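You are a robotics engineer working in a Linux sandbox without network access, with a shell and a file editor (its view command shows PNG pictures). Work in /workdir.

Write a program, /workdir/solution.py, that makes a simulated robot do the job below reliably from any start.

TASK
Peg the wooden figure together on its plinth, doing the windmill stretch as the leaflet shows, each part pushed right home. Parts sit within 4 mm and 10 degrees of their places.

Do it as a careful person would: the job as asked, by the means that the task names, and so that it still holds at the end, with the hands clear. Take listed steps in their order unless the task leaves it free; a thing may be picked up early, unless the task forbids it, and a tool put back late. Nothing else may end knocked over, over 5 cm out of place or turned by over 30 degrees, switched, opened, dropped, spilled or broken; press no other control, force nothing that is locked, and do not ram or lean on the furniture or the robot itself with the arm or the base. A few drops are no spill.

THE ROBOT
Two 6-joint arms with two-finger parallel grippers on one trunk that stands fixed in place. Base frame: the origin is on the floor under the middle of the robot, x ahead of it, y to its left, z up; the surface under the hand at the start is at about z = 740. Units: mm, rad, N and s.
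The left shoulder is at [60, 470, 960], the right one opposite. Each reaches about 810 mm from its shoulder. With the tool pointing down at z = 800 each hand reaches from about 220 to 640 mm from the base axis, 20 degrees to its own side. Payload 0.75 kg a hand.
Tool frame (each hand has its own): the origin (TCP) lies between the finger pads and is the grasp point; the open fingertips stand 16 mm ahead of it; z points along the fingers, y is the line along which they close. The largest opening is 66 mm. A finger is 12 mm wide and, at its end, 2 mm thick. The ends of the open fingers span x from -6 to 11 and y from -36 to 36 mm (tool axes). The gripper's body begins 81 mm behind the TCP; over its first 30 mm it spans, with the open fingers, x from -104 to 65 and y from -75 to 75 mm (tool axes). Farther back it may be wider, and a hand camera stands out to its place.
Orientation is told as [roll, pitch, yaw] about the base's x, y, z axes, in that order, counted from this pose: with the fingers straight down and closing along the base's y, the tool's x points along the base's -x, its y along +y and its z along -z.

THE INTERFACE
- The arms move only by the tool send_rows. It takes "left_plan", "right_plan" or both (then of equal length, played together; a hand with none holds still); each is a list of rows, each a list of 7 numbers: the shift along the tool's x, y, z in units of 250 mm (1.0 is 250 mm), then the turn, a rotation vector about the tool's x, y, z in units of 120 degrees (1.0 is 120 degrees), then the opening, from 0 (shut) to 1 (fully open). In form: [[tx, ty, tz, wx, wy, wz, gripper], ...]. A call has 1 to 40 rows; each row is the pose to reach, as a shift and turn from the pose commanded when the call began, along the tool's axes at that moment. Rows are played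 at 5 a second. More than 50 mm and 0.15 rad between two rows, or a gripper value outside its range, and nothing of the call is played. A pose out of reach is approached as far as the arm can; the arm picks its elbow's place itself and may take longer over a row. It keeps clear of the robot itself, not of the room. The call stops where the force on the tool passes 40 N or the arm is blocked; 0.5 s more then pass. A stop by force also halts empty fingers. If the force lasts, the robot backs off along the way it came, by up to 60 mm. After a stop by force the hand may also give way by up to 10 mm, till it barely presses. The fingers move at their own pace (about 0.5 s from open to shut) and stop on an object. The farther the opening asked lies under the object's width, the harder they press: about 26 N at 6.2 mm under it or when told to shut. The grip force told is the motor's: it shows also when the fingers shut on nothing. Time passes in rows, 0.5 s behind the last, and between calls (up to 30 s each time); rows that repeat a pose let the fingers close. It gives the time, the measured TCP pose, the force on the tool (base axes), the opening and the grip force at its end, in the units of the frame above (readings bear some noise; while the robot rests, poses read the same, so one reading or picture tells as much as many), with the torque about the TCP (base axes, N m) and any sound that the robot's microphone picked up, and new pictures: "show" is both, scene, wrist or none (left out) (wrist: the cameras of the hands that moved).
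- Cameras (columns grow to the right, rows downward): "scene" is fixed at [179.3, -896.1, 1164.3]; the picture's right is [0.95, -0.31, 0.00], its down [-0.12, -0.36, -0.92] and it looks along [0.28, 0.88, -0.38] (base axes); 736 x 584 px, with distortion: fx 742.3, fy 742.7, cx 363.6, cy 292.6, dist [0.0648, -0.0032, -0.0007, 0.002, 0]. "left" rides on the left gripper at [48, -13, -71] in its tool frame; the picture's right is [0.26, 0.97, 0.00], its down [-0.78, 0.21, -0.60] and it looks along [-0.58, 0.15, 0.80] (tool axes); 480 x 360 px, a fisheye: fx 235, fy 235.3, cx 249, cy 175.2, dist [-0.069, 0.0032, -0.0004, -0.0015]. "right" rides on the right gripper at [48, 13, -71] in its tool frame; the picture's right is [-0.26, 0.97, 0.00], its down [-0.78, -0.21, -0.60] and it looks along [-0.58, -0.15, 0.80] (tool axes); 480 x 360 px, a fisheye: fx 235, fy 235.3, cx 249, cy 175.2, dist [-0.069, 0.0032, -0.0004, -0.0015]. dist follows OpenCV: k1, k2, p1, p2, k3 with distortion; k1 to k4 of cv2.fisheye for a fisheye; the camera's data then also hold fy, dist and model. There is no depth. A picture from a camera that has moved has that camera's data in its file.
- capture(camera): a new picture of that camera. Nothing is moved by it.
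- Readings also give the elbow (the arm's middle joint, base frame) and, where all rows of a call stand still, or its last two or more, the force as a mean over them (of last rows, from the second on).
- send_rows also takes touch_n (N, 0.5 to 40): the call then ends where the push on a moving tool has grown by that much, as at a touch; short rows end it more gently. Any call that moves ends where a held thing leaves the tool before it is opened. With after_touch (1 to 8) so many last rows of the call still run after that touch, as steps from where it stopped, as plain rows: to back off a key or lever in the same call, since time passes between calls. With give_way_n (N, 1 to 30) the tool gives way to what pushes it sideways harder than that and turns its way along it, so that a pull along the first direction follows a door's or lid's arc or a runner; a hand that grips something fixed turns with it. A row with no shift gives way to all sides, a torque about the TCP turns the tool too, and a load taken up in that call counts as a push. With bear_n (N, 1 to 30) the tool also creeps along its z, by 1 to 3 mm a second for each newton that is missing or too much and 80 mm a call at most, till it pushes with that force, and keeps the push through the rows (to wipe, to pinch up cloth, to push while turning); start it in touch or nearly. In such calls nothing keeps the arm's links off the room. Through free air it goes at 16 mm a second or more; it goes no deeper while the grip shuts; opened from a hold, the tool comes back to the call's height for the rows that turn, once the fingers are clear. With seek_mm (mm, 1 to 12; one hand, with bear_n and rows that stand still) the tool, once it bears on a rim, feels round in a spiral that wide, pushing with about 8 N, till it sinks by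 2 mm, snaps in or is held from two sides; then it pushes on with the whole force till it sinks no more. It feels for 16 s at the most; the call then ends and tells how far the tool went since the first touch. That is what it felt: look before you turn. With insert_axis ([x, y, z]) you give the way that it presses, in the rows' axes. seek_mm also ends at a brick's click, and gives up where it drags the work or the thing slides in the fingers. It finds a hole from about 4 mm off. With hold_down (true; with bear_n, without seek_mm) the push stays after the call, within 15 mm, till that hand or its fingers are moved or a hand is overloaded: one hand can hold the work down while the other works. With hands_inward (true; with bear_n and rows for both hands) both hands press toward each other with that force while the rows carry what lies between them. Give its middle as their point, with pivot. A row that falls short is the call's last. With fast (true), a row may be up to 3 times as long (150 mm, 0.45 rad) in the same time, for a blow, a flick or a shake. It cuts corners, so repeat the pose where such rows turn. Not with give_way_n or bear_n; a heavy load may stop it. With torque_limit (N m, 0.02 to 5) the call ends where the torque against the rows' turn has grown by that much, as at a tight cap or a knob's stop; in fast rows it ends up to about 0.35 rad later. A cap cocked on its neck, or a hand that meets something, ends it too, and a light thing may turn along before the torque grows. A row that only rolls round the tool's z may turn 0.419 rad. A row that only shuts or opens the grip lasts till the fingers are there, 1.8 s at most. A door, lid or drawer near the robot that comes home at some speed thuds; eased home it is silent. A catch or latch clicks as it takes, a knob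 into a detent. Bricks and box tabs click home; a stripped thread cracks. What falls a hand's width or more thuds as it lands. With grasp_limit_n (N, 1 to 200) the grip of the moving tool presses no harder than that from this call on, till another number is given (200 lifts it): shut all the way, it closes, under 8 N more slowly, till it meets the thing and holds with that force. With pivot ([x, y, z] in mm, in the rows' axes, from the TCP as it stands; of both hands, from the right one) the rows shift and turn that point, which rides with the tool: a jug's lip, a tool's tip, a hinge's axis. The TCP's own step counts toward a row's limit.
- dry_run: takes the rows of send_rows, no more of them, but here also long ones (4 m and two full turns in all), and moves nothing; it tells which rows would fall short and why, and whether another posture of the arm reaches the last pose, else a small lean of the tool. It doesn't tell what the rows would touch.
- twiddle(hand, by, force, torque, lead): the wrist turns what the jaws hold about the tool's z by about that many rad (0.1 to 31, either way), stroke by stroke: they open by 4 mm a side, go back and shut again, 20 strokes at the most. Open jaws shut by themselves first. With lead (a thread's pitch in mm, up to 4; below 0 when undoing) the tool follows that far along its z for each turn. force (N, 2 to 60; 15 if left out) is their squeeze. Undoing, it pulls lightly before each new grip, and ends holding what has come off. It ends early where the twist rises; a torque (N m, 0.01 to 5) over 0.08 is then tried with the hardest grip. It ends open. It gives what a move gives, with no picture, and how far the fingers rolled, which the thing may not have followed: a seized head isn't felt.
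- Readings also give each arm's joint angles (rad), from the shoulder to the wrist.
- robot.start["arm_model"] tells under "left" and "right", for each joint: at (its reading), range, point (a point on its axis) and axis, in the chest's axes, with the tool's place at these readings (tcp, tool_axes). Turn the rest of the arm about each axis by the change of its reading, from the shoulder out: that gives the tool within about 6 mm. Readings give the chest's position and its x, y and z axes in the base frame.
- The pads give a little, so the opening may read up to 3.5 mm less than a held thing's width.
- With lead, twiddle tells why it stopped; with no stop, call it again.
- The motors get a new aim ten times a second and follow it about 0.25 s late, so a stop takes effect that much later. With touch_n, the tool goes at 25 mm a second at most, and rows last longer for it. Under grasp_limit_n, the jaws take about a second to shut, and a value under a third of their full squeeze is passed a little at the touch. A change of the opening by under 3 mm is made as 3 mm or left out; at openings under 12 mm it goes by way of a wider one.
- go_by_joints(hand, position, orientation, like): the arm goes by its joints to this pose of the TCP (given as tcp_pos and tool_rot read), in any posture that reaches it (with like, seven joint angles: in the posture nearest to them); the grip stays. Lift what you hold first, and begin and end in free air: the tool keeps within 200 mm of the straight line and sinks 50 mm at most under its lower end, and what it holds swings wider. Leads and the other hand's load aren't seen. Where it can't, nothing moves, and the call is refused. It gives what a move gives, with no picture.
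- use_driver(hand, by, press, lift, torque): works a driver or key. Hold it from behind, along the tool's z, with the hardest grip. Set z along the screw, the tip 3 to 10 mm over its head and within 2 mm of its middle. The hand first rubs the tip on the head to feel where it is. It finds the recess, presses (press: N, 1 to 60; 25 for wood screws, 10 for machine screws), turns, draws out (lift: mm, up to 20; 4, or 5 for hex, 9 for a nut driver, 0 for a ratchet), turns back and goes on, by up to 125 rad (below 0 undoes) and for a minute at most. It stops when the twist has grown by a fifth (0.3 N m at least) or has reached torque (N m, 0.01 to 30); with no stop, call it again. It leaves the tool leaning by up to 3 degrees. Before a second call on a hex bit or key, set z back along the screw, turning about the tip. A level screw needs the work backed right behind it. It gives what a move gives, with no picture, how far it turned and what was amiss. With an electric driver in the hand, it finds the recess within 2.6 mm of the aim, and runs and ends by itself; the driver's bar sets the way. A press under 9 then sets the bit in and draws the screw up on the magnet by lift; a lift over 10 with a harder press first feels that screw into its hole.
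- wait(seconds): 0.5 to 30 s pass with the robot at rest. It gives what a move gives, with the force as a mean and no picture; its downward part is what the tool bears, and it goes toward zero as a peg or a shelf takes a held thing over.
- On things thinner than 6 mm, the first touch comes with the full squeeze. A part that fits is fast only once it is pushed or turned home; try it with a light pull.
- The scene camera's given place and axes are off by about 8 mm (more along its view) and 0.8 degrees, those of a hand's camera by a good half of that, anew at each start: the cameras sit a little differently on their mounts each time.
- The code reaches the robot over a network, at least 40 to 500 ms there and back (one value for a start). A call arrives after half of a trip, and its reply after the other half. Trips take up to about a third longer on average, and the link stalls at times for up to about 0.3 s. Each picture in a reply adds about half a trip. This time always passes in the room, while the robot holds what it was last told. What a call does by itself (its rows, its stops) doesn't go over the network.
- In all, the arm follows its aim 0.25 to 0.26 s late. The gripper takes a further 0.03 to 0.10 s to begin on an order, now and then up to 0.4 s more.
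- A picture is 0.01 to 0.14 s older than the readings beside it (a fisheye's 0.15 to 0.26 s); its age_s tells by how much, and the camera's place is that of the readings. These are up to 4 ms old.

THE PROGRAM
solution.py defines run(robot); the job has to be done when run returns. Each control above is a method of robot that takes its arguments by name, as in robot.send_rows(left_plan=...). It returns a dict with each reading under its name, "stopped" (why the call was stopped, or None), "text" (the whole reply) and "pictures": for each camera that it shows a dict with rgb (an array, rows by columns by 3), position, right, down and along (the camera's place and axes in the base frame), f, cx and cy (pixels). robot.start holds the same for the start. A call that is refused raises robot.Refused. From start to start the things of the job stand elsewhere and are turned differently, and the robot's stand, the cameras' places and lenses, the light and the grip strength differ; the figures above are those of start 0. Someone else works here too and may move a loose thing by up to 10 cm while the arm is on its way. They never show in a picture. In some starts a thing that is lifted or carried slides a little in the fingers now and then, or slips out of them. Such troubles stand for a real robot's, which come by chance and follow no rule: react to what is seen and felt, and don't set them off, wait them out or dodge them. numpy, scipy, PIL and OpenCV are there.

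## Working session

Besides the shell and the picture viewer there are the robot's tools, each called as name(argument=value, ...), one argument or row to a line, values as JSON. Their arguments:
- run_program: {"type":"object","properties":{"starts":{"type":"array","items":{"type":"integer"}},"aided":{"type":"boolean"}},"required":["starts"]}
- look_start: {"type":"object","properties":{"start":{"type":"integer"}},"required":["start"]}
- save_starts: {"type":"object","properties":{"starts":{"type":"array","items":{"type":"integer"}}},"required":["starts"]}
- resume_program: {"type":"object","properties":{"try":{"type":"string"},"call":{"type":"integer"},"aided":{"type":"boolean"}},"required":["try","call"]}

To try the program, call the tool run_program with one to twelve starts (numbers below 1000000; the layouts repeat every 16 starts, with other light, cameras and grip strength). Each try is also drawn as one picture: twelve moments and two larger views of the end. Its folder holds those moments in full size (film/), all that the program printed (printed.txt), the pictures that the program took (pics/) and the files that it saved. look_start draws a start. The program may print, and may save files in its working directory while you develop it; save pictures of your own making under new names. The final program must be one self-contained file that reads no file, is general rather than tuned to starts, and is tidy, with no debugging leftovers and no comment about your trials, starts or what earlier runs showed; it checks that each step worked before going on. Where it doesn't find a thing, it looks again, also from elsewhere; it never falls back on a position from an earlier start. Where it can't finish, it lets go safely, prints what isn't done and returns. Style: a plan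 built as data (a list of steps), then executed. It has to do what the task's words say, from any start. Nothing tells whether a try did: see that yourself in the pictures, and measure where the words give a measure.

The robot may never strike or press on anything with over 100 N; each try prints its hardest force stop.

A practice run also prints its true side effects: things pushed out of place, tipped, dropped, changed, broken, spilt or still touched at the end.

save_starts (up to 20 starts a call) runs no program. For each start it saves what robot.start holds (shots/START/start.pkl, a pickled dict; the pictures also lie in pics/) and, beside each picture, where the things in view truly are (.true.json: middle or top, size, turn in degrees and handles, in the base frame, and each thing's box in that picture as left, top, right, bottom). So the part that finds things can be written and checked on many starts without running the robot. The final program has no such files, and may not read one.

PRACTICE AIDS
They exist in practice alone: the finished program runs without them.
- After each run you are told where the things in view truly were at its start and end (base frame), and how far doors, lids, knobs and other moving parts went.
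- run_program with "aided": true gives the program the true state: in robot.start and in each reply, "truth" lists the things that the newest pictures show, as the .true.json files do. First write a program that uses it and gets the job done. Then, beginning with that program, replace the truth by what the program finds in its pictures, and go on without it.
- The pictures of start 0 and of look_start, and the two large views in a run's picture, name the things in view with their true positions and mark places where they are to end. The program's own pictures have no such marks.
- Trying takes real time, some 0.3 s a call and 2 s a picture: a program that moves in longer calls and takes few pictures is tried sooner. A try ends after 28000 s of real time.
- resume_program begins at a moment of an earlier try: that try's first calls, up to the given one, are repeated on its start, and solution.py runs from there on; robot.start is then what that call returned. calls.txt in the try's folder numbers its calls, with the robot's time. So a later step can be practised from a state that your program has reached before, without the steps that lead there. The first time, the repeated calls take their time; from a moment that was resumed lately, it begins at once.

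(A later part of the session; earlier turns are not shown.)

```bash
cd /workdir; cat dev/geom.py dev/cam.py dev/kit.py
```

```text
import copy

import cv2
import numpy as np
from scipy import ndimage
from scipy.sparse.csgraph import dijkstra
from scipy.spatial.distance import cdist
from scipy.spatial.transform import Rotation


# ---------------------------------------------------------------- frames

def unit(v):
    v = np.asarray(v, float)
    return v / np.maximum(np.linalg.norm(v, axis=-1, keepdims=True), 1e-12)


def slant(v):
    """The angle between a unit vector and the vertical."""
    return np.arctan2(np.hypot(v[0], v[1]), v[2])


def turn(vector):
    return cv2.Rodrigues(np.asarray(vector, float))[0]


def turn_of(R):
    return Rotation.from_matrix(R[:3, :3]).as_rotvec()


def spun(angle, i, j):
    """The rotations by these angles that take axis i toward axis j."""
    R = np.zeros(np.shape(angle) + (3, 3))
    R[..., 3 - i - j, 3 - i - j] = 1
    R[..., i, i] = R[..., j, j] = np.cos(angle)
    R[..., j, i], R[..., i, j] = np.sin(angle), -np.sin(angle)
    return R


def rot_x(angle):
    return spun(angle, 1, 2)


def rot_y(angle):
    return spun(angle, 2, 0)


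def rot_z(angle):
    return spun(angle, 0, 1)


def frame(p=(0, 0, 0), R=np.eye(3)):
    T = np.zeros(np.broadcast_shapes(np.shape(p)[:-1], np.shape(R)[:-2]) + (4, 4))
    T[..., :3, :3], T[..., :3, 3], T[..., 3, 3] = R, p, 1
    return T


def inverse(T):
    return np.linalg.inv(T)


def carry(T, points):
    """The points, given in frame T, in outer axes; a stack of frames gives a stack of sets of points."""
    moved = np.asarray(points, float) @ np.swapaxes(T[..., :3, :3], -1, -2)
    return moved + (T[..., None, :3, 3] if moved.ndim > T.ndim - 1 else T[..., :3, 3])


def shifted(T, shift):
    return frame(T[..., :3, 3] + shift, T[..., :3, :3])


def nudged(T, step):
    """T shifted by step[:3] and turned about its own origin by step[3:], in outer axes."""
    return frame(T[..., :3, 3] + step[:3], turn(step[3:]) @ T[..., :3, :3])


def gap(T, S):
    """The step that nudges S into T."""
    return np.r_[T[:3, 3] - S[:3, 3], turn_of(T[:3, :3] @ S[:3, :3].T)]


def lever(arm):
    """Turns the nudge of a frame into the nudge of another that rides on it this far away."""
    A = np.eye(6)
    A[:3, 3:] = np.cross(np.eye(3), arm).T
    return A


# ---------------------------------------------------------------- shapes

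GREEN, WHITE, WOOD, BLACK, BLUE, NAVY, BROWN, HAIR = range(8)


def oval(a, b, power=2.0, at=(0, 0), count=32):
    t = np.arange(count) * 2 * np.pi / count
    c, s = np.cos(t), np.sin(t)
    r = (np.abs(c) ** power + np.abs(s) ** power) ** (-1 / power)
    return np.c_[at[0] + a * r * c, at[1] + b * r * s]


def oblong(a, b, at=(0, 0)):
    return np.array([[a, b], [-a, b], [-a, -b], [a, -b]], float) + at


class Loft:
    """A solid through flat outlines stacked along the z of its own frame."""

    def __init__(self, levels, outlines, colours, place=np.eye(4)):
        self.levels, self.outlines = np.array(levels, float), np.array(outlines, float)
        self.colours = np.broadcast_to(colours, len(levels) - 1)
        self.place = place


def lathe(profile, colours, place=np.eye(4), count=32):
    return Loft([z for z, _ in profile], [oval(r, r, count=count) for _, r in profile], colours, place)


def block(a, b, low, high, colour, at=(0, 0)):
    return Loft([low, high], [oblong(a, b, at)] * 2, colour)


def spread(a, b, spacing):
    """Points along the segments a-b, and the segment that each belongs to."""
    n = np.maximum(1, np.round(np.linalg.norm(b - a, axis=1) / spacing)).astype(int)
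    index = np.repeat(np.arange(len(a)), n)
    t = (np.arange(len(index)) - np.repeat(np.cumsum(n) - n, n) + 0.5) / n[index]
    return a[index] + (b - a)[index] * t[:, None], index


class Shape:
    """A union of lofts, as edge samples and a distance grid; a face seen at a lesser angle than grazing does not show."""

    def __init__(self, lofts, spacing=2.0, cell=1.0, grazing=0.0):
        self.lofts, self.cell, self.grazing = lofts, cell, grazing
        a, b, normals, colours = (np.concatenate(x) for x in zip(*map(self._edges, lofts)))
        self.points, index = spread(a, b, spacing)
        self.normals, self.colours, self.tangents = normals[index], colours[index], unit(b - a)[index]
        self.low, self.high = a.min(0), a.max(0)
        self.centre = (self.low + self.high) / 2
        self.radius = np.linalg.norm(a - self.centre, axis=1).max()
        self._grid = None

    @staticmethod
    def _edges(loft):
        m, k = loft.outlines.shape[:2]
        ring = np.dstack([loft.outlines, np.repeat(loft.levels[:, None], k, 1)])
        after = np.roll(ring, -1, 1)
        side = unit(np.cross(after[1:] - ring[:-1], ring[1:] - after[:-1]))
        cap = np.tile([0, 0, 1.0], (1, k, 1))
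        faces = np.concatenate([-cap, side, cap])
        paint = np.repeat(np.r_[loft.colours[0], loft.colours, loft.colours[-1]][:, None], k, 1)
        a = np.concatenate([ring, ring[:-1]]).reshape(-1, 3)
        b = np.concatenate([after, ring[1:]]).reshape(-1, 3)
        normals = np.stack([np.concatenate([faces[:-1], np.roll(side, 1, 1)]),
                            np.concatenate([faces[1:], side])], 2).reshape(-1, 2, 3)
        colours = np.stack([np.concatenate([paint[:-1], paint[1:-1]]),
                            np.concatenate([paint[1:], paint[1:-1]])], 2).reshape(-1, 2)
        return carry(loft.place, a), carry(loft.place, b), normals @ loft.place[:3, :3].T, colours

    def _build_grid(self):
        self.corner = self.low - 12 * self.cell
        size = np.ceil((self.high - self.low) / self.cell).astype(int) + 25
        solid = np.zeros(size, bool)
        cells = np.indices(size, np.float32).reshape(3, -1).T * self.cell + self.corner
        for loft in self.lofts:
            p = carry(inverse(loft.place), cells)
            flat = loft.outlines.reshape(-1, 2)
            near = np.flatnonzero((p[:, 2] >= loft.levels[0]) & (p[:, 2] <= loft.levels[-1])
                                  & (p[:, :2] >= flat.min(0)).all(1) & (p[:, :2] <= flat.max(0)).all(1))
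            p, inside = p[near], np.ones(len(near), bool)
            corners = loft.outlines.transpose(1, 2, 0)
            x0, y0 = (np.interp(p[:, 2], loft.levels, c) for c in corners[-1])
            for corner in corners:
                x1, y1 = (np.interp(p[:, 2], loft.levels, c) for c in corner)
                inside &= (x1 - x0) * (p[:, 1] - y0) >= (y1 - y0) * (p[:, 0] - x0)
                x0, y0 = x1, y1
            solid.flat[near[inside]] = True
        out, within = ndimage.distance_transform_edt(~solid), ndimage.distance_transform_edt(solid)
        self._grid = (np.where(solid, 0.5 - within, out - 0.5) * self.cell).astype(np.float32)

    def distance(self, points):
        """Signed distance of points (own frame) from the surface; rough when far outside."""
        if self._grid is None:
            self._build_grid()
        at = (points - self.corner) / self.cell
        held = np.clip(at, 0, np.array(self._grid.shape) - 1)
        i = np.rint(held).astype(int)
        return self._grid[i[..., 0], i[..., 1], i[..., 2]] + np.linalg.norm(at - held, axis=-1) * self.cell * 0.7

    def specks(self, count):
        """About this many points spread over the visible surface, with their normals and colours."""
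        normals = unit(self.normals.sum(1))
        bare = np.flatnonzero((self.distance(self.points + 2.5 * normals) > 0.5) & (self.colours[:, 0] == self.colours[:, 1]))
        chosen, far = [], np.full(len(bare), np.inf)
        for _ in range(count):
            chosen.append(bare[np.argmax(far)])
            far = np.minimum(far, np.linalg.norm(self.points[bare] - self.points[chosen[-1]], axis=1))
        return self.points[chosen], normals[chosen], self.colours[chosen, 0]

    def hides(self, points, eye, depth=0.4):
        """Which points (own frame) this shape hides from the eye."""
        ray = eye - points
        length = np.linalg.norm(ray, axis=1)
        ray = ray / length[:, None]
        with np.errstate(divide='ignore', invalid='ignore'):
            t0, t1 = (self.low - points) / ray, (self.high - points) / ray
        enter = np.maximum(np.nanmax(np.minimum(t0, t1), 1), 1.5 * self.cell)
        leave = np.minimum(np.nanmin(np.maximum(t0, t1), 1), length)
        hidden = np.zeros(len(points), bool)
        live = np.flatnonzero(enter < leave)
        t = enter[live]
        while len(live):
            d = self.distance(points[live] + ray[live] * t[:, None])
            hit = d < -depth * self.cell
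            hidden[live[hit]] = True
            t = t + np.maximum(d, 1.5 * self.cell)
            go_on = ~hit & (t < leave[live])
            live, t = live[go_on], t[go_on]
        return hidden

    def outline(self, eye):
        """Edge samples that show as an outline or a change of colour from the eye (own frame).

        Gives their indices, the way across each edge, and the colours behind and beyond it (-1: anything).
        """
        ray = unit(eye - self.points)
        facing = np.einsum('nij,nj->ni', self.normals, ray) - self.grazing
        rim = facing[:, 0] * facing[:, 1] < 0
        seam = (facing > 0.12 - self.grazing).all(1) & (self.colours[:, 0] != self.colours[:, 1])
        i = np.flatnonzero(rim | seam)
        facing, normals, rim = facing[i], self.normals[i], rim[i]
        across = unit(np.cross(self.tangents[i], ray[i]))
        outward = np.einsum('nij,ni->nj', normals, np.abs(facing[:, ::-1]))
        onward = np.cross(normals[:, 1], self.tangents[i])
        across *= np.sign(np.einsum('ni,ni->n', across, np.where(rim[:, None], outward, onward)))[:, None]
        behind = np.where(rim & (facing[:, 1] > 0), self.colours[i, 1], self.colours[i, 0])
        return i, across, behind, np.where(rim, -1, self.colours[i, 1])
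from geom import *

# ---------------------------------------------------------------- pictures

# Log brightness, red against blue and greenness of each material, counted from the kit board's green.
TINT_AXES = np.array([[1 / 3, 1 / 3, 1 / 3], [1, 0, -1], [-0.5, 1, -0.5]], np.float32)
TINTS = {
    GREEN: ((-0.05, 0.00, 0.000), (0.30, 0.06, 0.030)),
    WHITE: ((0.45, 0.08, -0.110), (0.25, 0.06, 0.028)),
    WOOD: ((0.05, 0.60, -0.030), (0.35, 0.17, 0.035)),
    BLACK: ((-0.90, 0.03, -0.110), (0.38, 0.07, 0.028)),
    BLUE: ((-0.05, -0.72, -0.080), (0.35, 0.19, 0.035)),
    NAVY: ((-0.60, -0.44, -0.200), (0.38, 0.15, 0.035)),
    BROWN: ((-0.50, 0.52, -0.110), (0.35, 0.15, 0.040)),
    HAIR: ((-0.68, 0.30, -0.150), (0.33, 0.09, 0.030)),
}
# What each material may pass for in shadow or in bright light.
AKIN = np.eye(len(TINTS), dtype=np.float32)
for pair, share in {(WOOD, BROWN): 0.9, (WOOD, HAIR): 0.4, (BROWN, WOOD): 0.8, (BROWN, HAIR): 0.8, (HAIR, BROWN): 0.7,
                    (HAIR, BLACK): 0.4, (BLACK, HAIR): 0.5, (NAVY, BLUE): 0.8, (NAVY, BLACK): 0.2, (BLUE, NAVY): 0.8}.items():
    AKIN[pair] = share


def sample(image, pixels):
    pixels = pixels.astype(np.float32)
    return cv2.remap(image, pixels[..., 0], pixels[..., 1], cv2.INTER_LINEAR, borderMode=cv2.BORDER_REPLICATE)


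def told_pose(picture):
    u, _, vt = np.linalg.svd(np.column_stack([picture[k] for k in ('right', 'down', 'along')]))
    return frame(picture['position'], u @ vt)


class View:
    """A picture with its lens and the camera's frame (x right, y down, z along)."""

    STEP = [0.2, 0.4, 0.4, 0, -0.4, -0.4, -0.2]

    def __init__(self, picture, camera, green=None):
        self.camera, self.pose = camera, camera.pose
        self.rgb = np.asarray(picture['rgb'])
        self.fisheye = picture.get('model') == 'fisheye'
        self.focal = np.array([picture['f'], picture.get('fy', picture['f'])], float)
        self.middle = np.array([picture['cx'], picture['cy']], float)
        self.dist = np.r_[picture.get('dist', []), np.zeros(5)]
        height, width = self.rgb.shape[:2]
        self.clear = np.zeros((height, width), np.uint8)
        self.clear[3:-3, 3:-3] = 1
        if self.fisheye:
            y, x = np.ogrid[:height, :width]
            self.clear[np.hypot(x - self.middle[0], y - self.middle[1]) > 0.96 * self.focal[0]] = 0
        self.smooth = cv2.GaussianBlur(self.rgb.astype(np.float32), (0, 0), 0.7)
        self._classify(green)

    def _classify(self, green):
        tint = np.log(self.smooth + 10) @ TINT_AXES.T
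        self.green = green
        if green is None:
            pool, self.green = tint[::2, ::2][self.clear[::2, ::2] > 0], np.array([4.5, 0.08, 0.125])
            for width in (0.3, 0.15, 0.1):
                near = (np.abs(pool - self.green) < (0.8, width, 0.05)).all(1)
                if near.sum() > 400:
                    self.green = np.median(pool[near], 0)
        tint -= self.green.astype(np.float32)
        odds = np.empty((len(TINTS), *tint.shape[:2]), np.float32)
        for colour, (mean, deviation) in TINTS.items():
            far = np.square((tint - np.float32(mean)) / np.float32(deviation)).sum(-1)
            odds[colour] = (1 + far / 6) ** -4.5 * (3e-4 / np.prod(deviation)) ** 0.5
        self.chance = odds / (odds.sum(0) + 3e-4)
        self.akin = np.tensordot(AKIN, self.chance, 1)

    def lens(self, p):
        x, y, z = p[..., 0], p[..., 1], p[..., 2]
        k = self.dist
        if self.fisheye:
            r = np.maximum(np.hypot(x, y), 1e-9)
            t = np.minimum(np.arctan2(r, z), 1.6)
            s = t * t
            scale = t * (1 + s * (k[0] + s * (k[1] + s * (k[2] + s * k[3])))) / r
            u, v = x * scale, y * scale
        else:
            z = np.maximum(z, 1e-3)
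            x, y = np.clip(x / z, -1.5, 1.5), np.clip(y / z, -1.5, 1.5)
            s = x * x + y * y
            scale = 1 + s * (k[0] + s * (k[1] + s * k[4]))
            u = x * scale + 2 * k[2] * x * y + k[3] * (s + 2 * x * x)
            v = y * scale + k[2] * (s + 2 * y * y) + 2 * k[3] * x * y
        return np.stack([u, v], -1) * self.focal + self.middle

    def project(self, points):
        return self.lens((points - self.pose[:3, 3]) @ self.pose[:3, :3])

    def rays(self, pixels):
        K = np.array([[self.focal[0], 0, self.middle[0]], [0, self.focal[1], self.middle[1]], [0, 0, 1]])
        pixels = np.asarray(pixels, float).reshape(-1, 1, 2)
        if self.fisheye:
            flat = cv2.fisheye.undistortPoints(pixels, K, self.dist[:4])
        else:
            flat = cv2.undistortPoints(pixels, K, self.dist[:5])
        return unit(np.c_[flat[:, 0], np.ones(len(flat))]) @ self.pose[:3, :3].T

    def cells(self, pixels):
        """Row and column of the pixels; those outside the picture fall on its masked border."""
        height, width = self.clear.shape
        return (np.clip(np.rint(pixels[..., 1]), 0, height - 1).astype(int),
                np.clip(np.rint(pixels[..., 0]), 0, width - 1).astype(int))

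    def shows(self, pixels):
        return self.clear[self.cells(pixels)] > 0

    def covers(self, thing):
        """Whether the thing may lie within the picture's cone."""
        way = thing.middle - self.pose[:3, 3]
        far = np.linalg.norm(way)
        if far < thing.shape.radius:
            return True
        return np.arccos(way @ self.pose[:3, 2] / far) - np.arcsin(thing.shape.radius / far) < 1.0

    def mask(self, points, margin):
        """Takes the hull of these points' images out of the picture."""
        hull = cv2.convexHull(np.rint(self.project(points)).astype(np.int32))
        cv2.fillConvexPoly(self.clear, hull, 0)
        cv2.polylines(self.clear, [hull], True, 0, 2 * margin + 1)

    def mask_balls(self, balls):
        for centre, radius in zip((balls[:, :3] - self.pose[:3, 3]) @ self.pose[:3, :3], balls[:, 3]):
            far = np.linalg.norm(centre)
            if centre[2] > 0.3 * far > 0.3 * radius:
                size = 1.15 * self.focal[0] * np.arcsin(radius / far) + 2
                cv2.circle(self.clear, tuple(np.rint(self.lens(centre)).astype(int).tolist()), int(size), 0, -1)

    def slope(self, points, normals):
        """How far the points' images move along their normals for each millimetre that they move."""
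        moved = self.project(points[:, None] + np.r_[np.zeros((1, 3)), np.eye(3) * 0.01])
        return np.einsum('nij,nj->ni', moved[:, 1:] - moved[:, :1], normals) * 100

    def find_edges(self, pixels, normals, behind, beyond, reach):
        """Looks along each normal for the change from one colour to the other; gives offsets and their worth."""
        steps = np.arange(-reach - 4, reach + 5)
        line = pixels[:, None] + normals[:, None] * steps[:, None]
        rows, columns = self.cells(line)
        clear = self.clear[rows, columns].astype(np.float32)
        change = 0
        for chance in (self.chance, self.akin):
            own = chance[behind[:, None], rows, columns]
            own = np.where((beyond >= 0)[:, None], (own - chance[beyond[:, None], rows, columns]) * 0.65, own)
            change = np.maximum(change, ndimage.correlate1d(own, self.STEP, axis=1))
        ground = self.chance[GREEN, rows, columns] * ((beyond < 0) & (behind != GREEN))[:, None]
        change = np.maximum(change, ndimage.correlate1d(-ground, self.STEP, axis=1))
        change *= ndimage.minimum_filter1d(clear, 7, axis=1)
        best = 4 + np.argmax((change * np.exp(-0.7 * (steps / (reach + 1)) ** 2))[:, 4:-4], 1)
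        worth = change[np.arange(len(best)), best]
        offset = steps[best].astype(float)
        fine = np.arange(-3, 3.1, 0.5)
        for _ in range(3):
            strip = sample(self.smooth, pixels[:, None] + normals[:, None] * (offset[:, None] + fine)[..., None])
            step = strip[:, 10] - strip[:, 2]
            rise = np.maximum(np.einsum('nkc,nc->nk', strip[:, 2:] - strip[:, :-2], step), 0) ** 2
            rise *= np.exp(-0.5 * (fine[1:-1] / 1.8) ** 2)
            offset += np.clip(1.3 * (rise @ fine[1:-1]) / (rise.sum(1) + 1e-6), -1, 1)
        worth = np.clip((worth - 0.15) * 2, 0, 1) * np.clip((np.linalg.norm(step, axis=1) - 5) / 20, 0, 1)
        return offset, worth * (np.abs(offset - steps[best]) < 2.2)


def unhidden(view, points, blockers):
    """Which of the points the view has in plain sight."""
    eye = view.pose[:3, 3]
    seen = np.flatnonzero(view.shows(view.project(points)))
    for blocker in blockers:
        ray, middle = points[seen] - eye, blocker.middle - eye
        along = np.clip(ray @ middle / np.square(ray).sum(1), 0, 1)
        near = np.flatnonzero(np.square(ray * along[:, None] - middle).sum(1) < blocker.shape.radius ** 2)
        if len(near):
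            seen = np.delete(seen, near[blocker.hides(points[seen[near]], eye)])
    return seen


class Trace:
    """Where a picture shows the edges of a thing, searched as far from their place as the covariance allows."""

    FLAWS = np.diag(np.square([0.15, 0.15, 0.15, 0.002, 0.002, 0.002]))

    def __init__(self, view, thing, blockers, covariance, reach):
        self.view, self.thing = view, thing
        eye, pose = view.pose[:3, 3], thing.pose
        index, across, behind, beyond = thing.shape.outline(carry(inverse(pose), eye))
        points, across = carry(pose, thing.shape.points[index]), across @ pose[:3, :3].T
        pixels = view.project(points)
        keep = unhidden(view, points, blockers)
        past = points[keep] + unit(points[keep] + 1.5 * across[keep] - eye) * 2 * thing.shape.radius + 1.5 * across[keep]
        keep = keep[(behind[keep] != thing.shape.lofts[0].colours[0]) | (beyond[keep] >= 0) | ~thing.hides(past, eye)]
        keep = keep[np.unique(np.floor(pixels[keep] / 3) @ (1, 4096) + 0.1 * behind[keep], return_index=True)[1]]
        points, across, pixels = points[keep], across[keep], pixels[keep]
        along = view.project(points + 0.1 * np.cross(across, unit(eye - points))) - pixels
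        normals = unit(along[:, ::-1] * (1, -1))
        self.normals = normals * np.sign(((view.project(points + 0.1 * across) - pixels) * normals).sum(1))[:, None]
        slope = view.slope(points, self.normals)
        self.leeway = np.hypot(1.2, 0.4 * np.linalg.norm(slope, axis=1))
        self.slopes = np.c_[slope, np.cross(points - pose[:3, 3], slope)]
        self.points, self.found, self.worth, self.reach = thing.shape.points[index[keep]], pixels, np.zeros(0), 0
        if len(keep):
            scatter = np.sqrt(np.abs(((self.slopes @ covariance) * self.slopes).sum(1)))
            self.reach = int(np.clip(2.5 * np.percentile(scatter, 80), 3, reach))
            offset, self.worth = view.find_edges(pixels, self.normals, behind[keep], beyond[keep], self.reach)
            self.found = pixels + self.normals * offset[:, None]

    def misses(self):
        return ((self.view.project(carry(self.thing.pose, self.points)) - self.found) * self.normals).sum(1)

    def matches(self):
        """How many of the edge points were found where they should be."""
        return int(((np.abs(self.misses()) < self.leeway) & (self.worth > 0.2)).sum())

    def evidence(self, sharpness):
        """Weight matrix and gradient of the misses against a nudge of the thing, allowing for blur and model flaws."""
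        miss = self.misses()
        weight = self.worth / (1 + (miss / np.maximum(0.7 * self.leeway, sharpness * self.reach)) ** 2) ** 2 / (1 + self.reach ** 2 / 4)
        weighted = self.slopes * weight[:, None]
        swell, softness = weighted.sum(0), weight.sum() + 0.4 ** -2
        information = weighted.T @ self.slopes - np.outer(swell, swell) / softness
        gradient = weighted.T @ miss - swell * (weight @ miss) / softness
        damping = np.linalg.inv(np.eye(6) + information @ self.FLAWS)
        return damping @ information, damping @ gradient
from cam import *

# ---------------------------------------------------------------- the kit and the hands, as shapes

# A part's frame lies in the mouth of its hole (between the two of the hip block), with z up the hole.
PEG_LENGTH, NECK_LENGTH = 11, 19
NECK = frame([-26.8, 0, 56.3], rot_y(np.radians(-80)))
BOARD_THICKNESS = 9
BOARD_MIDDLE, BOARD_HALF = np.array([25, 0]), np.array([170, 300])
STUBS = [(15, 260), (15, -250), (5, -150), (-75, 150), (-75, -250), (-85, 245), (-90, -150),
         (140, 265), (150, -255), (50, 175), (140, -112), (140, -178)]
ALONG_X = frame(R=np.array([[0, 0, 1], [1, 0, 0], [0, 1, 0.0]]))


def peg(z, at=(0, 0)):
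    return lathe([(z, 3.9), (z + 10.1, 3.9), (z + 10.9, 3.1)], WOOD, frame([*at, 0]), 16)


def limb(levels, radii, colours):
    return lathe(list(zip(levels, radii)), colours)


def board_lofts():
    slab = Loft([-BOARD_THICKNESS, -0.8, 0], [oblong(*BOARD_HALF, BOARD_MIDDLE)] * 3, [BROWN, GREEN])
    post = lathe([(0, 8.7), (60.5, 8.7)], WOOD, frame([150, 175, 0]), 16)
    stubs = [(*at, 0) for at in STUBS] + [(150, 175, 60.5)]
    return [slab, post] + [lathe([(0, 3.3), (6.4, 3.3)], WOOD, frame(at), 12) for at in stubs]


def plinth_lofts():
    squares = [block(3.9, 3.9, 18, 29, WOOD, (55, y)) for y in (33, -33)]
    return [block(95, 75, 0, 15.3, BROWN), block(85, 65, 15.3, 18.1, BLACK), peg(18, (-45, 0))] + squares


def shoe_lofts():
    sole, ankle = oval(31.1, 15, 2.7, (-14, 0)), oval(12.2, 11.5, 2.7, (0.5, 0))
    return [Loft([0, 4.2, 12.6, 24], [sole, sole, sole, ankle], [WHITE, BLUE, BLUE]), peg(24)]


def hip_lofts():
    halves = [(21.9, 53.9), (22.1, 54.9), (22.6, 55.5), (22.9, 54.6), (21.4, 50.7), (20.1, 44.3)]
    return [Loft([0, 4, 12, 22, 30, 34.3], [oval(a, b, 3.2, count=48) for a, b in halves], BLACK), peg(34)]


def trunk_lofts():
    def body(sections, power):
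        outlines = [oval(half, (top - low) / 2, power, (0, (top + low) / 2), 48) for _, half, low, top in sections]
        return Loft([section[0] for section in sections], outlines, NAVY, ALONG_X)

    chest = body([(-22.8, 11.8, 44.2, 71.6), (-15.8, 23.3, 20.5, 93.5), (-13.8, 24.9, 18.8, 94), (10, 26.7, 18.6, 97.7),
                  (30.2, 28.7, 24.6, 95.6), (51.1, 32.2, 30.9, 93.5), (73.5, 41, 40.1, 94.5)], 3.2)
    seat = body([(73.5, 40.8, 60.4, 92.5), (85, 41.1, 60.8, 90.7), (99, 41.3, 60.8, 87.9), (110.4, 38.2, 60.8, 84.4),
                 (117.5, 36, 60.8, 80.9), (124.7, 26, 60.8, 69)], 4.6)
    return [chest, seat, limb([0, 20, 87, 106.3], [15.4, 17.4, 18.3, 16], NAVY), peg(106),
            lathe([(-8, 9), (-0.6, 9)], WOOD, NECK, 16), lathe([(-0.6, 3.9), (18.2, 3.9), (19, 3.1)], WOOD, NECK, 16)]


def finger_lofts(side):
    sections = [(-70, -18.8, 17.3, 9.5, 24.8), (-52, -23.3, 22.8, 6.8, 27.6), (-48, -25.3, 26.5, 6.5, 27.3),
                (-43, -25.1, 26.3, 6.6, 26.1), (-38, -22.6, 24.8, 5.9, 24.7), (-33, -20.6, 20.9, 5.3, 23),
                (-25, -17.2, 16.6, 4.3, 21.2), (-10, -12.2, 13.5, 2.9, 14.8), (3, -7.2, 11, 1.5, 8.7),
                (16, -1.6, 8.8, -0.4, 2.1)]
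    outlines = [oblong((x1 - x0) / 2, (y1 - y0) / 2, ((x0 + x1) / 2, side * (y0 + y1) / 2))
                for _, x0, x1, y0, y1 in sections]
    return [Loft([section[0] for section in sections], outlines, BLACK)]


SHAPES = {
    'board': Shape(board_lofts(), 4, 3, 0.12),
    'plinth': Shape(plinth_lofts(), 2, 1.5),
    'shoe': Shape(shoe_lofts()),
    'shin': Shape([limb([0, 12, 28, 44, 56, 66.2], [10.3, 10.4, 13, 15.6, 14.5, 13.4], WOOD), peg(66)]),
    'thigh': Shape([limb([0, 12, 26, 42, 58, 70.2], [13.9, 15.2, 17, 19.1, 20.3, 20.2], BLACK), peg(70)]),
    'hip block': Shape(hip_lofts()),
    'pegged arm': Shape([limb([0, 4, 12, 20, 28, 34, 46, 58, 68, 78, 88, 100, 114, 126, 134.3],
                              [13.1, 14.2, 14, 12.2, 8.7, 8, 9.3, 11, 11.1, 9.7, 10.2, 11.7, 12.8, 12.4, 12.3],
                              WOOD), peg(134)]),
    'trunk': Shape(trunk_lofts(), 2, 1.5),
    'wristband arm': Shape([limb([0, 10, 24, 38, 50, 62, 76, 86.6, 92.6, 95, 101, 107, 114, 121, 126, 128],
                                 [11.9, 12.4, 12.6, 11.1, 9.6, 11, 10, 8.8, 8, 7.6, 9.5, 11.8, 11.3, 9.7, 6.5, 3.6],
                                 [WOOD] * 7 + [BLACK] + [WOOD] * 7)]),
    'head': Shape([limb([0, 4, 10, 16, 24, 28, 34, 40, 45, 52, 57, 60, 62],
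                        [7.7, 13.7, 18.1, 20.5, 21.3, 20.8, 19.5, 16.7, 12.1, 10.2, 9.9, 7.8, 4.1],
                        [WOOD] * 4 + [HAIR] * 8)]),
    'finger +': Shape(finger_lofts(1)),
    'finger -': Shape(finger_lofts(-1)),
}
ROUND = {'shin', 'thigh', 'pegged arm', 'wristband arm', 'head'}
MASSES = {'trunk': 0.27}
HOLES = {kind: np.array({'hip block': [(0, 33, 0), (0, -33, 0)], 'trunk': [(0, 0, 0), (100, 0, 60)]}.get(kind, [(0, 0, 0)]))
         for kind in SHAPES}


def mouth_of(kind):
    """Where such a part meets its pegs, in its own frame."""
    return HOLES[kind].mean(0)
```

```bash
cd /workdir; cat dev/belief.py dev/arm.py
```

```text
from kit import *

# ---------------------------------------------------------------- what is known, and how well


def doubt(mm, rad):
    return np.r_[np.broadcast_to(mm, 3), np.broadcast_to(rad, 3)].astype(float)


class Belief:
    """One joint Gaussian over the errors of the arms, the cameras and the things."""

    def __init__(self):
        self.covariance, self.members, self.before = np.zeros((0, 0)), [], None

    def enrol(self, member, deviations):
        start = len(self.covariance)
        self.covariance = np.pad(self.covariance, (0, len(deviations)))
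        self.members.append(member)
        slots = slice(start, len(self.covariance))
        self.fade(slots, 0, deviations)
        return slots

    def fade(self, slots, share, deviations):
        """Keeps a share of what is known of these errors, and adds new ones."""
        self.covariance[slots] *= share
        self.covariance[:, slots] *= share
        self.covariance[slots, slots] += np.diag(np.square(deviations) + 1e-10)

    def link(self, view, thing):
        """How the errors nudge a thing against the camera of a view."""
        return thing.jacobian() - lever(thing.pose[:3, 3] - view.pose[:3, 3]) @ view.camera.jacobian()

    def correct(self, step, views=()):
        for member in self.members:
            member.correct(step[member.slots])
        for view in views:
            view.pose = view.camera.pose

    def absorb(self, views, things, blockers, reach=24, guess=0):
        """Fits everything to the edges that the views show of the things, from a guess at the errors; gives the last traces."""
        prior, moved = np.linalg.inv(self.covariance), np.zeros(len(self.covariance)) + guess
        self.before = self.covariance, moved
        self.correct(moved, views)
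        pairs = [(view, thing, self.link(view, thing)) for view in views for thing in things if view.covers(thing)]
        traces, information = [], prior
        for round_number in range(8):
            traces = [Trace(view, thing, blockers, link @ self.covariance @ link.T, reach) for view, thing, link in pairs]
            for sharpness in (0.8, 0.5, 0.35, 0.25):
                information, gradient = prior.copy(), prior @ moved
                for trace, (_, _, link) in zip(traces, pairs):
                    weight, pull = trace.evidence(sharpness)
                    information += link.T @ weight @ link
                    gradient += link.T @ pull
                step = -np.linalg.solve(information, gradient)
                moved += step
                self.correct(step, views)
            widest = max([trace.reach for trace in traces], default=0)
            if widest <= 3 and round_number:
                break
            reach = max(3, int(widest * 0.62))
        covariance = np.linalg.inv(information)
        self.covariance = (covariance + covariance.T) / 2
        return traces

    def retract(self):
        """Takes back what was absorbed last."""
        self.covariance, moved = self.before
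        self.correct(-moved)


class Thing:
    """A frame, with or without a shape, at an uncertain place on its carrier (the room if None)."""

    def __init__(self, belief, kind, place, deviations=None, carrier=None):
        self.belief, self.kind, self.shape = belief, kind, SHAPES.get(kind)
        self.place, self.carrier = place, carrier
        self.slots = None if deviations is None else belief.enrol(self, deviations)

    @property
    def pose(self):
        return self.place if self.carrier is None else self.carrier.pose @ self.place

    def put(self, carrier, pose, deviations):
        """Forgets what was known: the thing is about at this pose, and rides on this carrier from now on."""
        self.carrier, self.place = carrier, inverse(carrier.pose) @ pose
        self.belief.fade(self.slots, 0, deviations)

    def loosen(self, deviations):
        self.belief.fade(self.slots, 1, deviations)

    def correct(self, step):
        self.place = nudged(self.place, step)

    def jacobian(self):
        outer, J = np.eye(4), np.zeros((6, len(self.belief.covariance)))
        if self.carrier is not None:
            outer = self.carrier.pose
            J = lever(outer[:3, :3] @ self.place[:3, 3]) @ self.carrier.jacobian()
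        if self.slots is not None:
            J[:, self.slots] = np.kron(np.eye(2), outer[:3, :3])
        return J

    def hides(self, points, eye):
        back = inverse(self.pose)
        return self.shape.hides(carry(back, points), carry(back, eye))

    def distance(self, points):
        return self.shape.distance(carry(inverse(self.pose), points))

    @property
    def middle(self):
        return carry(self.pose, self.shape.centre)
from belief import *

# ---------------------------------------------------------------- the arms

UPPER_ARM, UPPER_ARM_BEND, FOREARM, HAND_LENGTH = 305.85, 0.196, 300.0, 199.74
FULL_OPENING, EMPTY = 66.0, 3.0
JOINT_SIGNS = {'left': np.array([-1, 1, 1, -1, 1, -1]), 'right': np.ones(6)}
# One posture family, kept off the straight elbow and the straight wrist.
JOINT_LOW, JOINT_HIGH = np.array([[-2.9, -1.3, 0.58, -2.85, 0.25, -2.9], [2.9, 1.15, 2.85, 2.85, 2.05, 2.9]])
# How far friction lets each joint trail its aim.
PLAY = np.array([0.002, 0.018, 0.008, 0.004, 0.003, 0.005])
# How hard each joint pushes, in N mm for each radian that it trails.
STIFFNESS = np.array([130, 250, 300, 38, 85, 10]) * 1000.0
# The weight moment, in N m, above which the shoulder hardly lifts.
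LIFT_LIMIT = 11.3


def linkage(q):
    """Tool frame, elbow, wrist and joint axes for joint angles, counted from the shoulder."""
    q = np.moveaxis(np.asarray(q, float), -1, 0)
    waist = rot_z(q[0])
    elbow = (waist @ rot_y(q[1] + UPPER_ARM_BEND))[..., 2] * UPPER_ARM
    forearm = waist @ rot_y(q[1] + q[2]) @ rot_z(q[3])
    wrist = elbow + forearm[..., 2] * FOREARM
    R = forearm @ rot_y(q[4]) @ rot_z(q[5])
    axes = [waist[..., 2], waist[..., 1], waist[..., 1], forearm[..., 2], forearm[..., 1], R[..., 2]]
    return frame(wrist + R[..., 2] * HAND_LENGTH, R), elbow, wrist, axes


def linkage_angles(tool):
    """The joint angles that give these tool frames, counted from the shoulder; NaN out of reach."""
    x, y, z = np.moveaxis(tool[..., :3, 3] - tool[..., :3, 2] * HAND_LENGTH, -1, 0)
    far = np.sqrt(x * x + y * y + z * z)
    with np.errstate(invalid='ignore'):
        rise = np.arccos((UPPER_ARM ** 2 + far ** 2 - FOREARM ** 2) / (2 * UPPER_ARM * far))
        bend = np.arccos((far ** 2 - UPPER_ARM ** 2 - FOREARM ** 2) / (2 * UPPER_ARM * FOREARM))
    waist, shoulder = np.arctan2(y, x), np.arctan2(np.hypot(x, y), z) - rise - UPPER_ARM_BEND
    elbow = bend + UPPER_ARM_BEND
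    M = np.swapaxes(rot_z(waist) @ rot_y(shoulder + elbow), -1, -2) @ tool[..., :3, :3]
    return np.stack([waist, shoulder, elbow, np.arctan2(M[..., 1, 2], M[..., 0, 2]),
                     np.arccos(np.clip(M[..., 2, 2], -1, 1)), np.arctan2(M[..., 2, 1], -M[..., 2, 0])], -1)


def joint_slopes(q):
    """How each joint nudges the tool."""
    tool, elbow, wrist, axes = linkage(q)
    points = np.array([np.zeros(3), np.zeros(3), elbow, elbow, wrist, wrist])
    return np.c_[np.cross(axes, tool[:3, 3] - points), axes].T


def joint_margin(q):
    """How far the joints stay inside their range; negative outside it or out of reach."""
    return np.nan_to_num(np.minimum(q - JOINT_LOW, JOINT_HIGH - q), nan=-9).min(-1)


def overload(q, kind):
    """By how much the arm's weight, with such a part in the hand, passes what the shoulder lifts."""
    mass, slope = MASSES.get(kind, 0.05), q[..., 1] + q[..., 2]
    hand = np.sin(slope) * np.cos(q[..., 4]) + np.cos(slope) * np.sin(q[..., 4]) * np.cos(q[..., 3])
    moment = ((2.275 + mass) * UPPER_ARM * np.sin(q[..., 1] + UPPER_ARM_BEND) + (1.416 + mass) * FOREARM * np.sin(slope)
              + (0.428 + mass) * HAND_LENGTH * hand)
    return np.maximum(0, 9.81e-3 * moment - LIFT_LIMIT)


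def stride(a, b):
    """The way from one frame to another, in millimetres of shift and radians of turn."""
    step = gap(b, a)
    return np.linalg.norm(step[:3]), np.linalg.norm(step[3:])


def subdivided(path, mm, rad):
    """The joint path after its first point, in steps of at most this much shift and turn of the tool."""
    steps = []
    for a, b in zip(path[:-1], path[1:]):
        tools = linkage(np.linspace(a, b, 7))[0]
        shift, angle = 6 * np.max([stride(*pair) for pair in zip(tools[:-1], tools[1:])], 0)
        count = int(np.ceil(max(shift / mm, angle / rad, np.abs(b - a).max() / (1.5 * rad), 1e-6)))
        steps.extend(np.linspace(a, b, count + 1)[1:])
    return np.array(steps)


def balls_in(x, y, z, radius):
    """Balls that fill a box."""
    spans = [np.linspace(a + radius, b - radius, int(np.ceil((b - a - 2 * radius) / (1.3 * radius))) + 1)
             for a, b in (x, y, z)]
    centres = np.stack(np.meshgrid(*spans), -1).reshape(-1, 3)
    return np.c_[centres, np.full(len(centres), 1.15 * radius)]


def thinned(points, spacing):
    return points[np.unique(np.rint(points / spacing), axis=0, return_index=True)[1]]


PALM = np.concatenate([balls_in((-24, 26), (-76, 76), (-100, -74), 13), balls_in((24, 64), (-24, 24), (-90, -68), 11),
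                       balls_in((-104, 20), (-24, 24), (-137, -89), 24), balls_in((-32, 32), (-32, 32), (-225, -120), 32)])
FINGER = thinned(SHAPES['finger +'].points, 7)


def hand_balls(opening):
    finger = np.c_[FINGER + (0, opening / 2, 0), np.zeros(len(FINGER))]
    return np.concatenate([PALM, finger, finger * (1, -1, 1, 1)])


class Arm:
    """An arm with what is known of its errors: joint zeros, the shoulder's shift and lean, and a local rest."""

    LASTING = np.array([0.02, 0.02, 0.02, 0.045, 0.045, 0.045, 6, 6, 6, 0.008, 0.008])
    LOCAL = doubt(0.8, 0.002)

    def __init__(self, belief, hand, start):
        self.belief, self.hand = belief, hand
        self.side = 1 if hand == 'left' else -1
        self.shoulder = start['chest position'] + np.array(start['arm_model'][hand]['point'][1])
        self.errors, self.slack = np.zeros(17), np.zeros(6)
        self.slots = belief.enrol(self, np.r_[self.LASTING, self.LOCAL])
        self.fingers = [Thing(belief, kind, np.eye(4), carrier=self) for kind in ('finger +', 'finger -')]
        self.q, self.parked, self.opening_asked = None, None, FULL_OPENING
        # The part in the fingers, and what it still stands on.
        self.held = self.taken_from = None
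        self.read(start)
        told = shifted(linkage(self.q)[0], self.shoulder)
        self.camera = Thing(belief, 'camera', inverse(told) @ told_pose(start['pictures'][hand]), doubt(3, 0.007), self)

    def read(self, reply):
        """Takes in the readings; the finer position reading makes up for the rounding of the joint angles."""
        q = np.delete(reply[self.hand + '_joint angles'], 2) * JOINT_SIGNS[self.hand]
        miss = reply[self.hand + '_tcp_pos'] - self.shoulder - linkage(q)[0][:3, 3]
        J = joint_slopes(q)[:3]
        q = q + J.T @ np.linalg.solve(J @ J.T + 150 ** 2 * np.eye(3), miss)
        if self.q is not None:
            shift, angle = stride(linkage(self.q)[0], linkage(q)[0])
            share = np.exp(-(shift + 200 * angle) / 150)
            self.errors[11:] *= share
            self.belief.fade(slice(self.slots.stop - 6, self.slots.stop), share,
                             self.LOCAL * np.sqrt(1.02 - share ** 2))
        self.q, self.opening = q, reply[self.hand + '_gripper_width']
        self.force = np.array(reply.get(self.hand + '_mean force', reply[self.hand + '_wrist_force']))
        for finger, side in zip(self.fingers, (1, -1)):
            finger.place = frame([0, side * self.opening / 2, 0])
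        self.correct(0)

    def correct(self, step):
        self.errors += step
        self.base = frame(self.shoulder + self.errors[6:9], turn([*self.errors[9:11], 0]))
        self.pose = self.pose_at(self.q)

    def jacobian(self):
        J = np.zeros((6, len(self.belief.covariance)))
        whole = lever(self.pose[:3, 3] - self.base[:3, 3])
        J[:, self.slots] = np.c_[joint_slopes(self.q + self.errors[:6]), whole[:, :5], np.eye(6)]
        return J

    def pose_at(self, q):
        return nudged(self.base @ linkage(q + self.errors[:6])[0], self.errors[11:])

    def joints_for(self, tool):
        return linkage_angles(inverse(self.base) @ nudged(tool, -self.errors[11:])) - self.errors[:6]

    def joints_near(self, tool, shoulder, stiffness=15):
        """The posture with this shoulder angle that comes nearest to a tool frame, above all at the held part's hole."""
        at = np.zeros(3) if self.held is None else carry(self.held.place, mouth_of(self.held.kind))
        q = np.r_[self.q[0], shoulder, self.q[2:]]
        for _ in range(4):
            pose = self.pose_at(q)
            weights = doubt(1, stiffness)[:, None] * lever(tool[:3, :3] @ at)
            J = weights @ joint_slopes(q + self.errors[:6]) * (1, 0, 1, 1, 1, 1)
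            q = q + np.linalg.solve(J.T @ J + 10 ** 2 * np.eye(6), J.T @ weights @ gap(tool, pose))
        return q

    def balls(self, q, opening):
        """Centres and radii of balls that cover the hand and the links, for each posture."""
        _, elbow, wrist, _ = linkage(q + self.errors[:6])
        t = np.linspace(0, 1, 8)[:, None]
        links = np.concatenate([wrist[:, None] * (1 - t) + elbow[:, None] * t, elbow[:, None] * t], 1)
        hand = hand_balls(opening)
        return (np.concatenate([carry(self.base, links), carry(self.pose_at(q), hand[:, :3])], 1),
                np.r_[np.full(16, 42.0), hand[:, 3]])

    def aims(self, path):
        """The aims that lead the joints along a path in spite of their play, the present aim first."""
        at, aims = self.q, [self.q + self.slack]
        for q in path:
            moves = np.abs(q - at) > 0.0006
            self.slack = np.where(moves, PLAY * np.sign(q - at), self.slack)
            at = np.where(moves, q, at)
            aims.append(at + self.slack)
        return np.array(aims)

    def strain(self, force):
        """How far the joints' aims must lead for the tool to push with this force."""
        return joint_slopes(self.q)[:3].T @ force / STIFFNESS

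    def rows(self, start, aims):
        steps = inverse(linkage(start)[0]) @ linkage(aims)[0]
        return [[*(step[:3, 3] / 250), *(turn_of(step) / np.radians(120)), self.opening_asked / FULL_OPENING]
                for step in steps]
```

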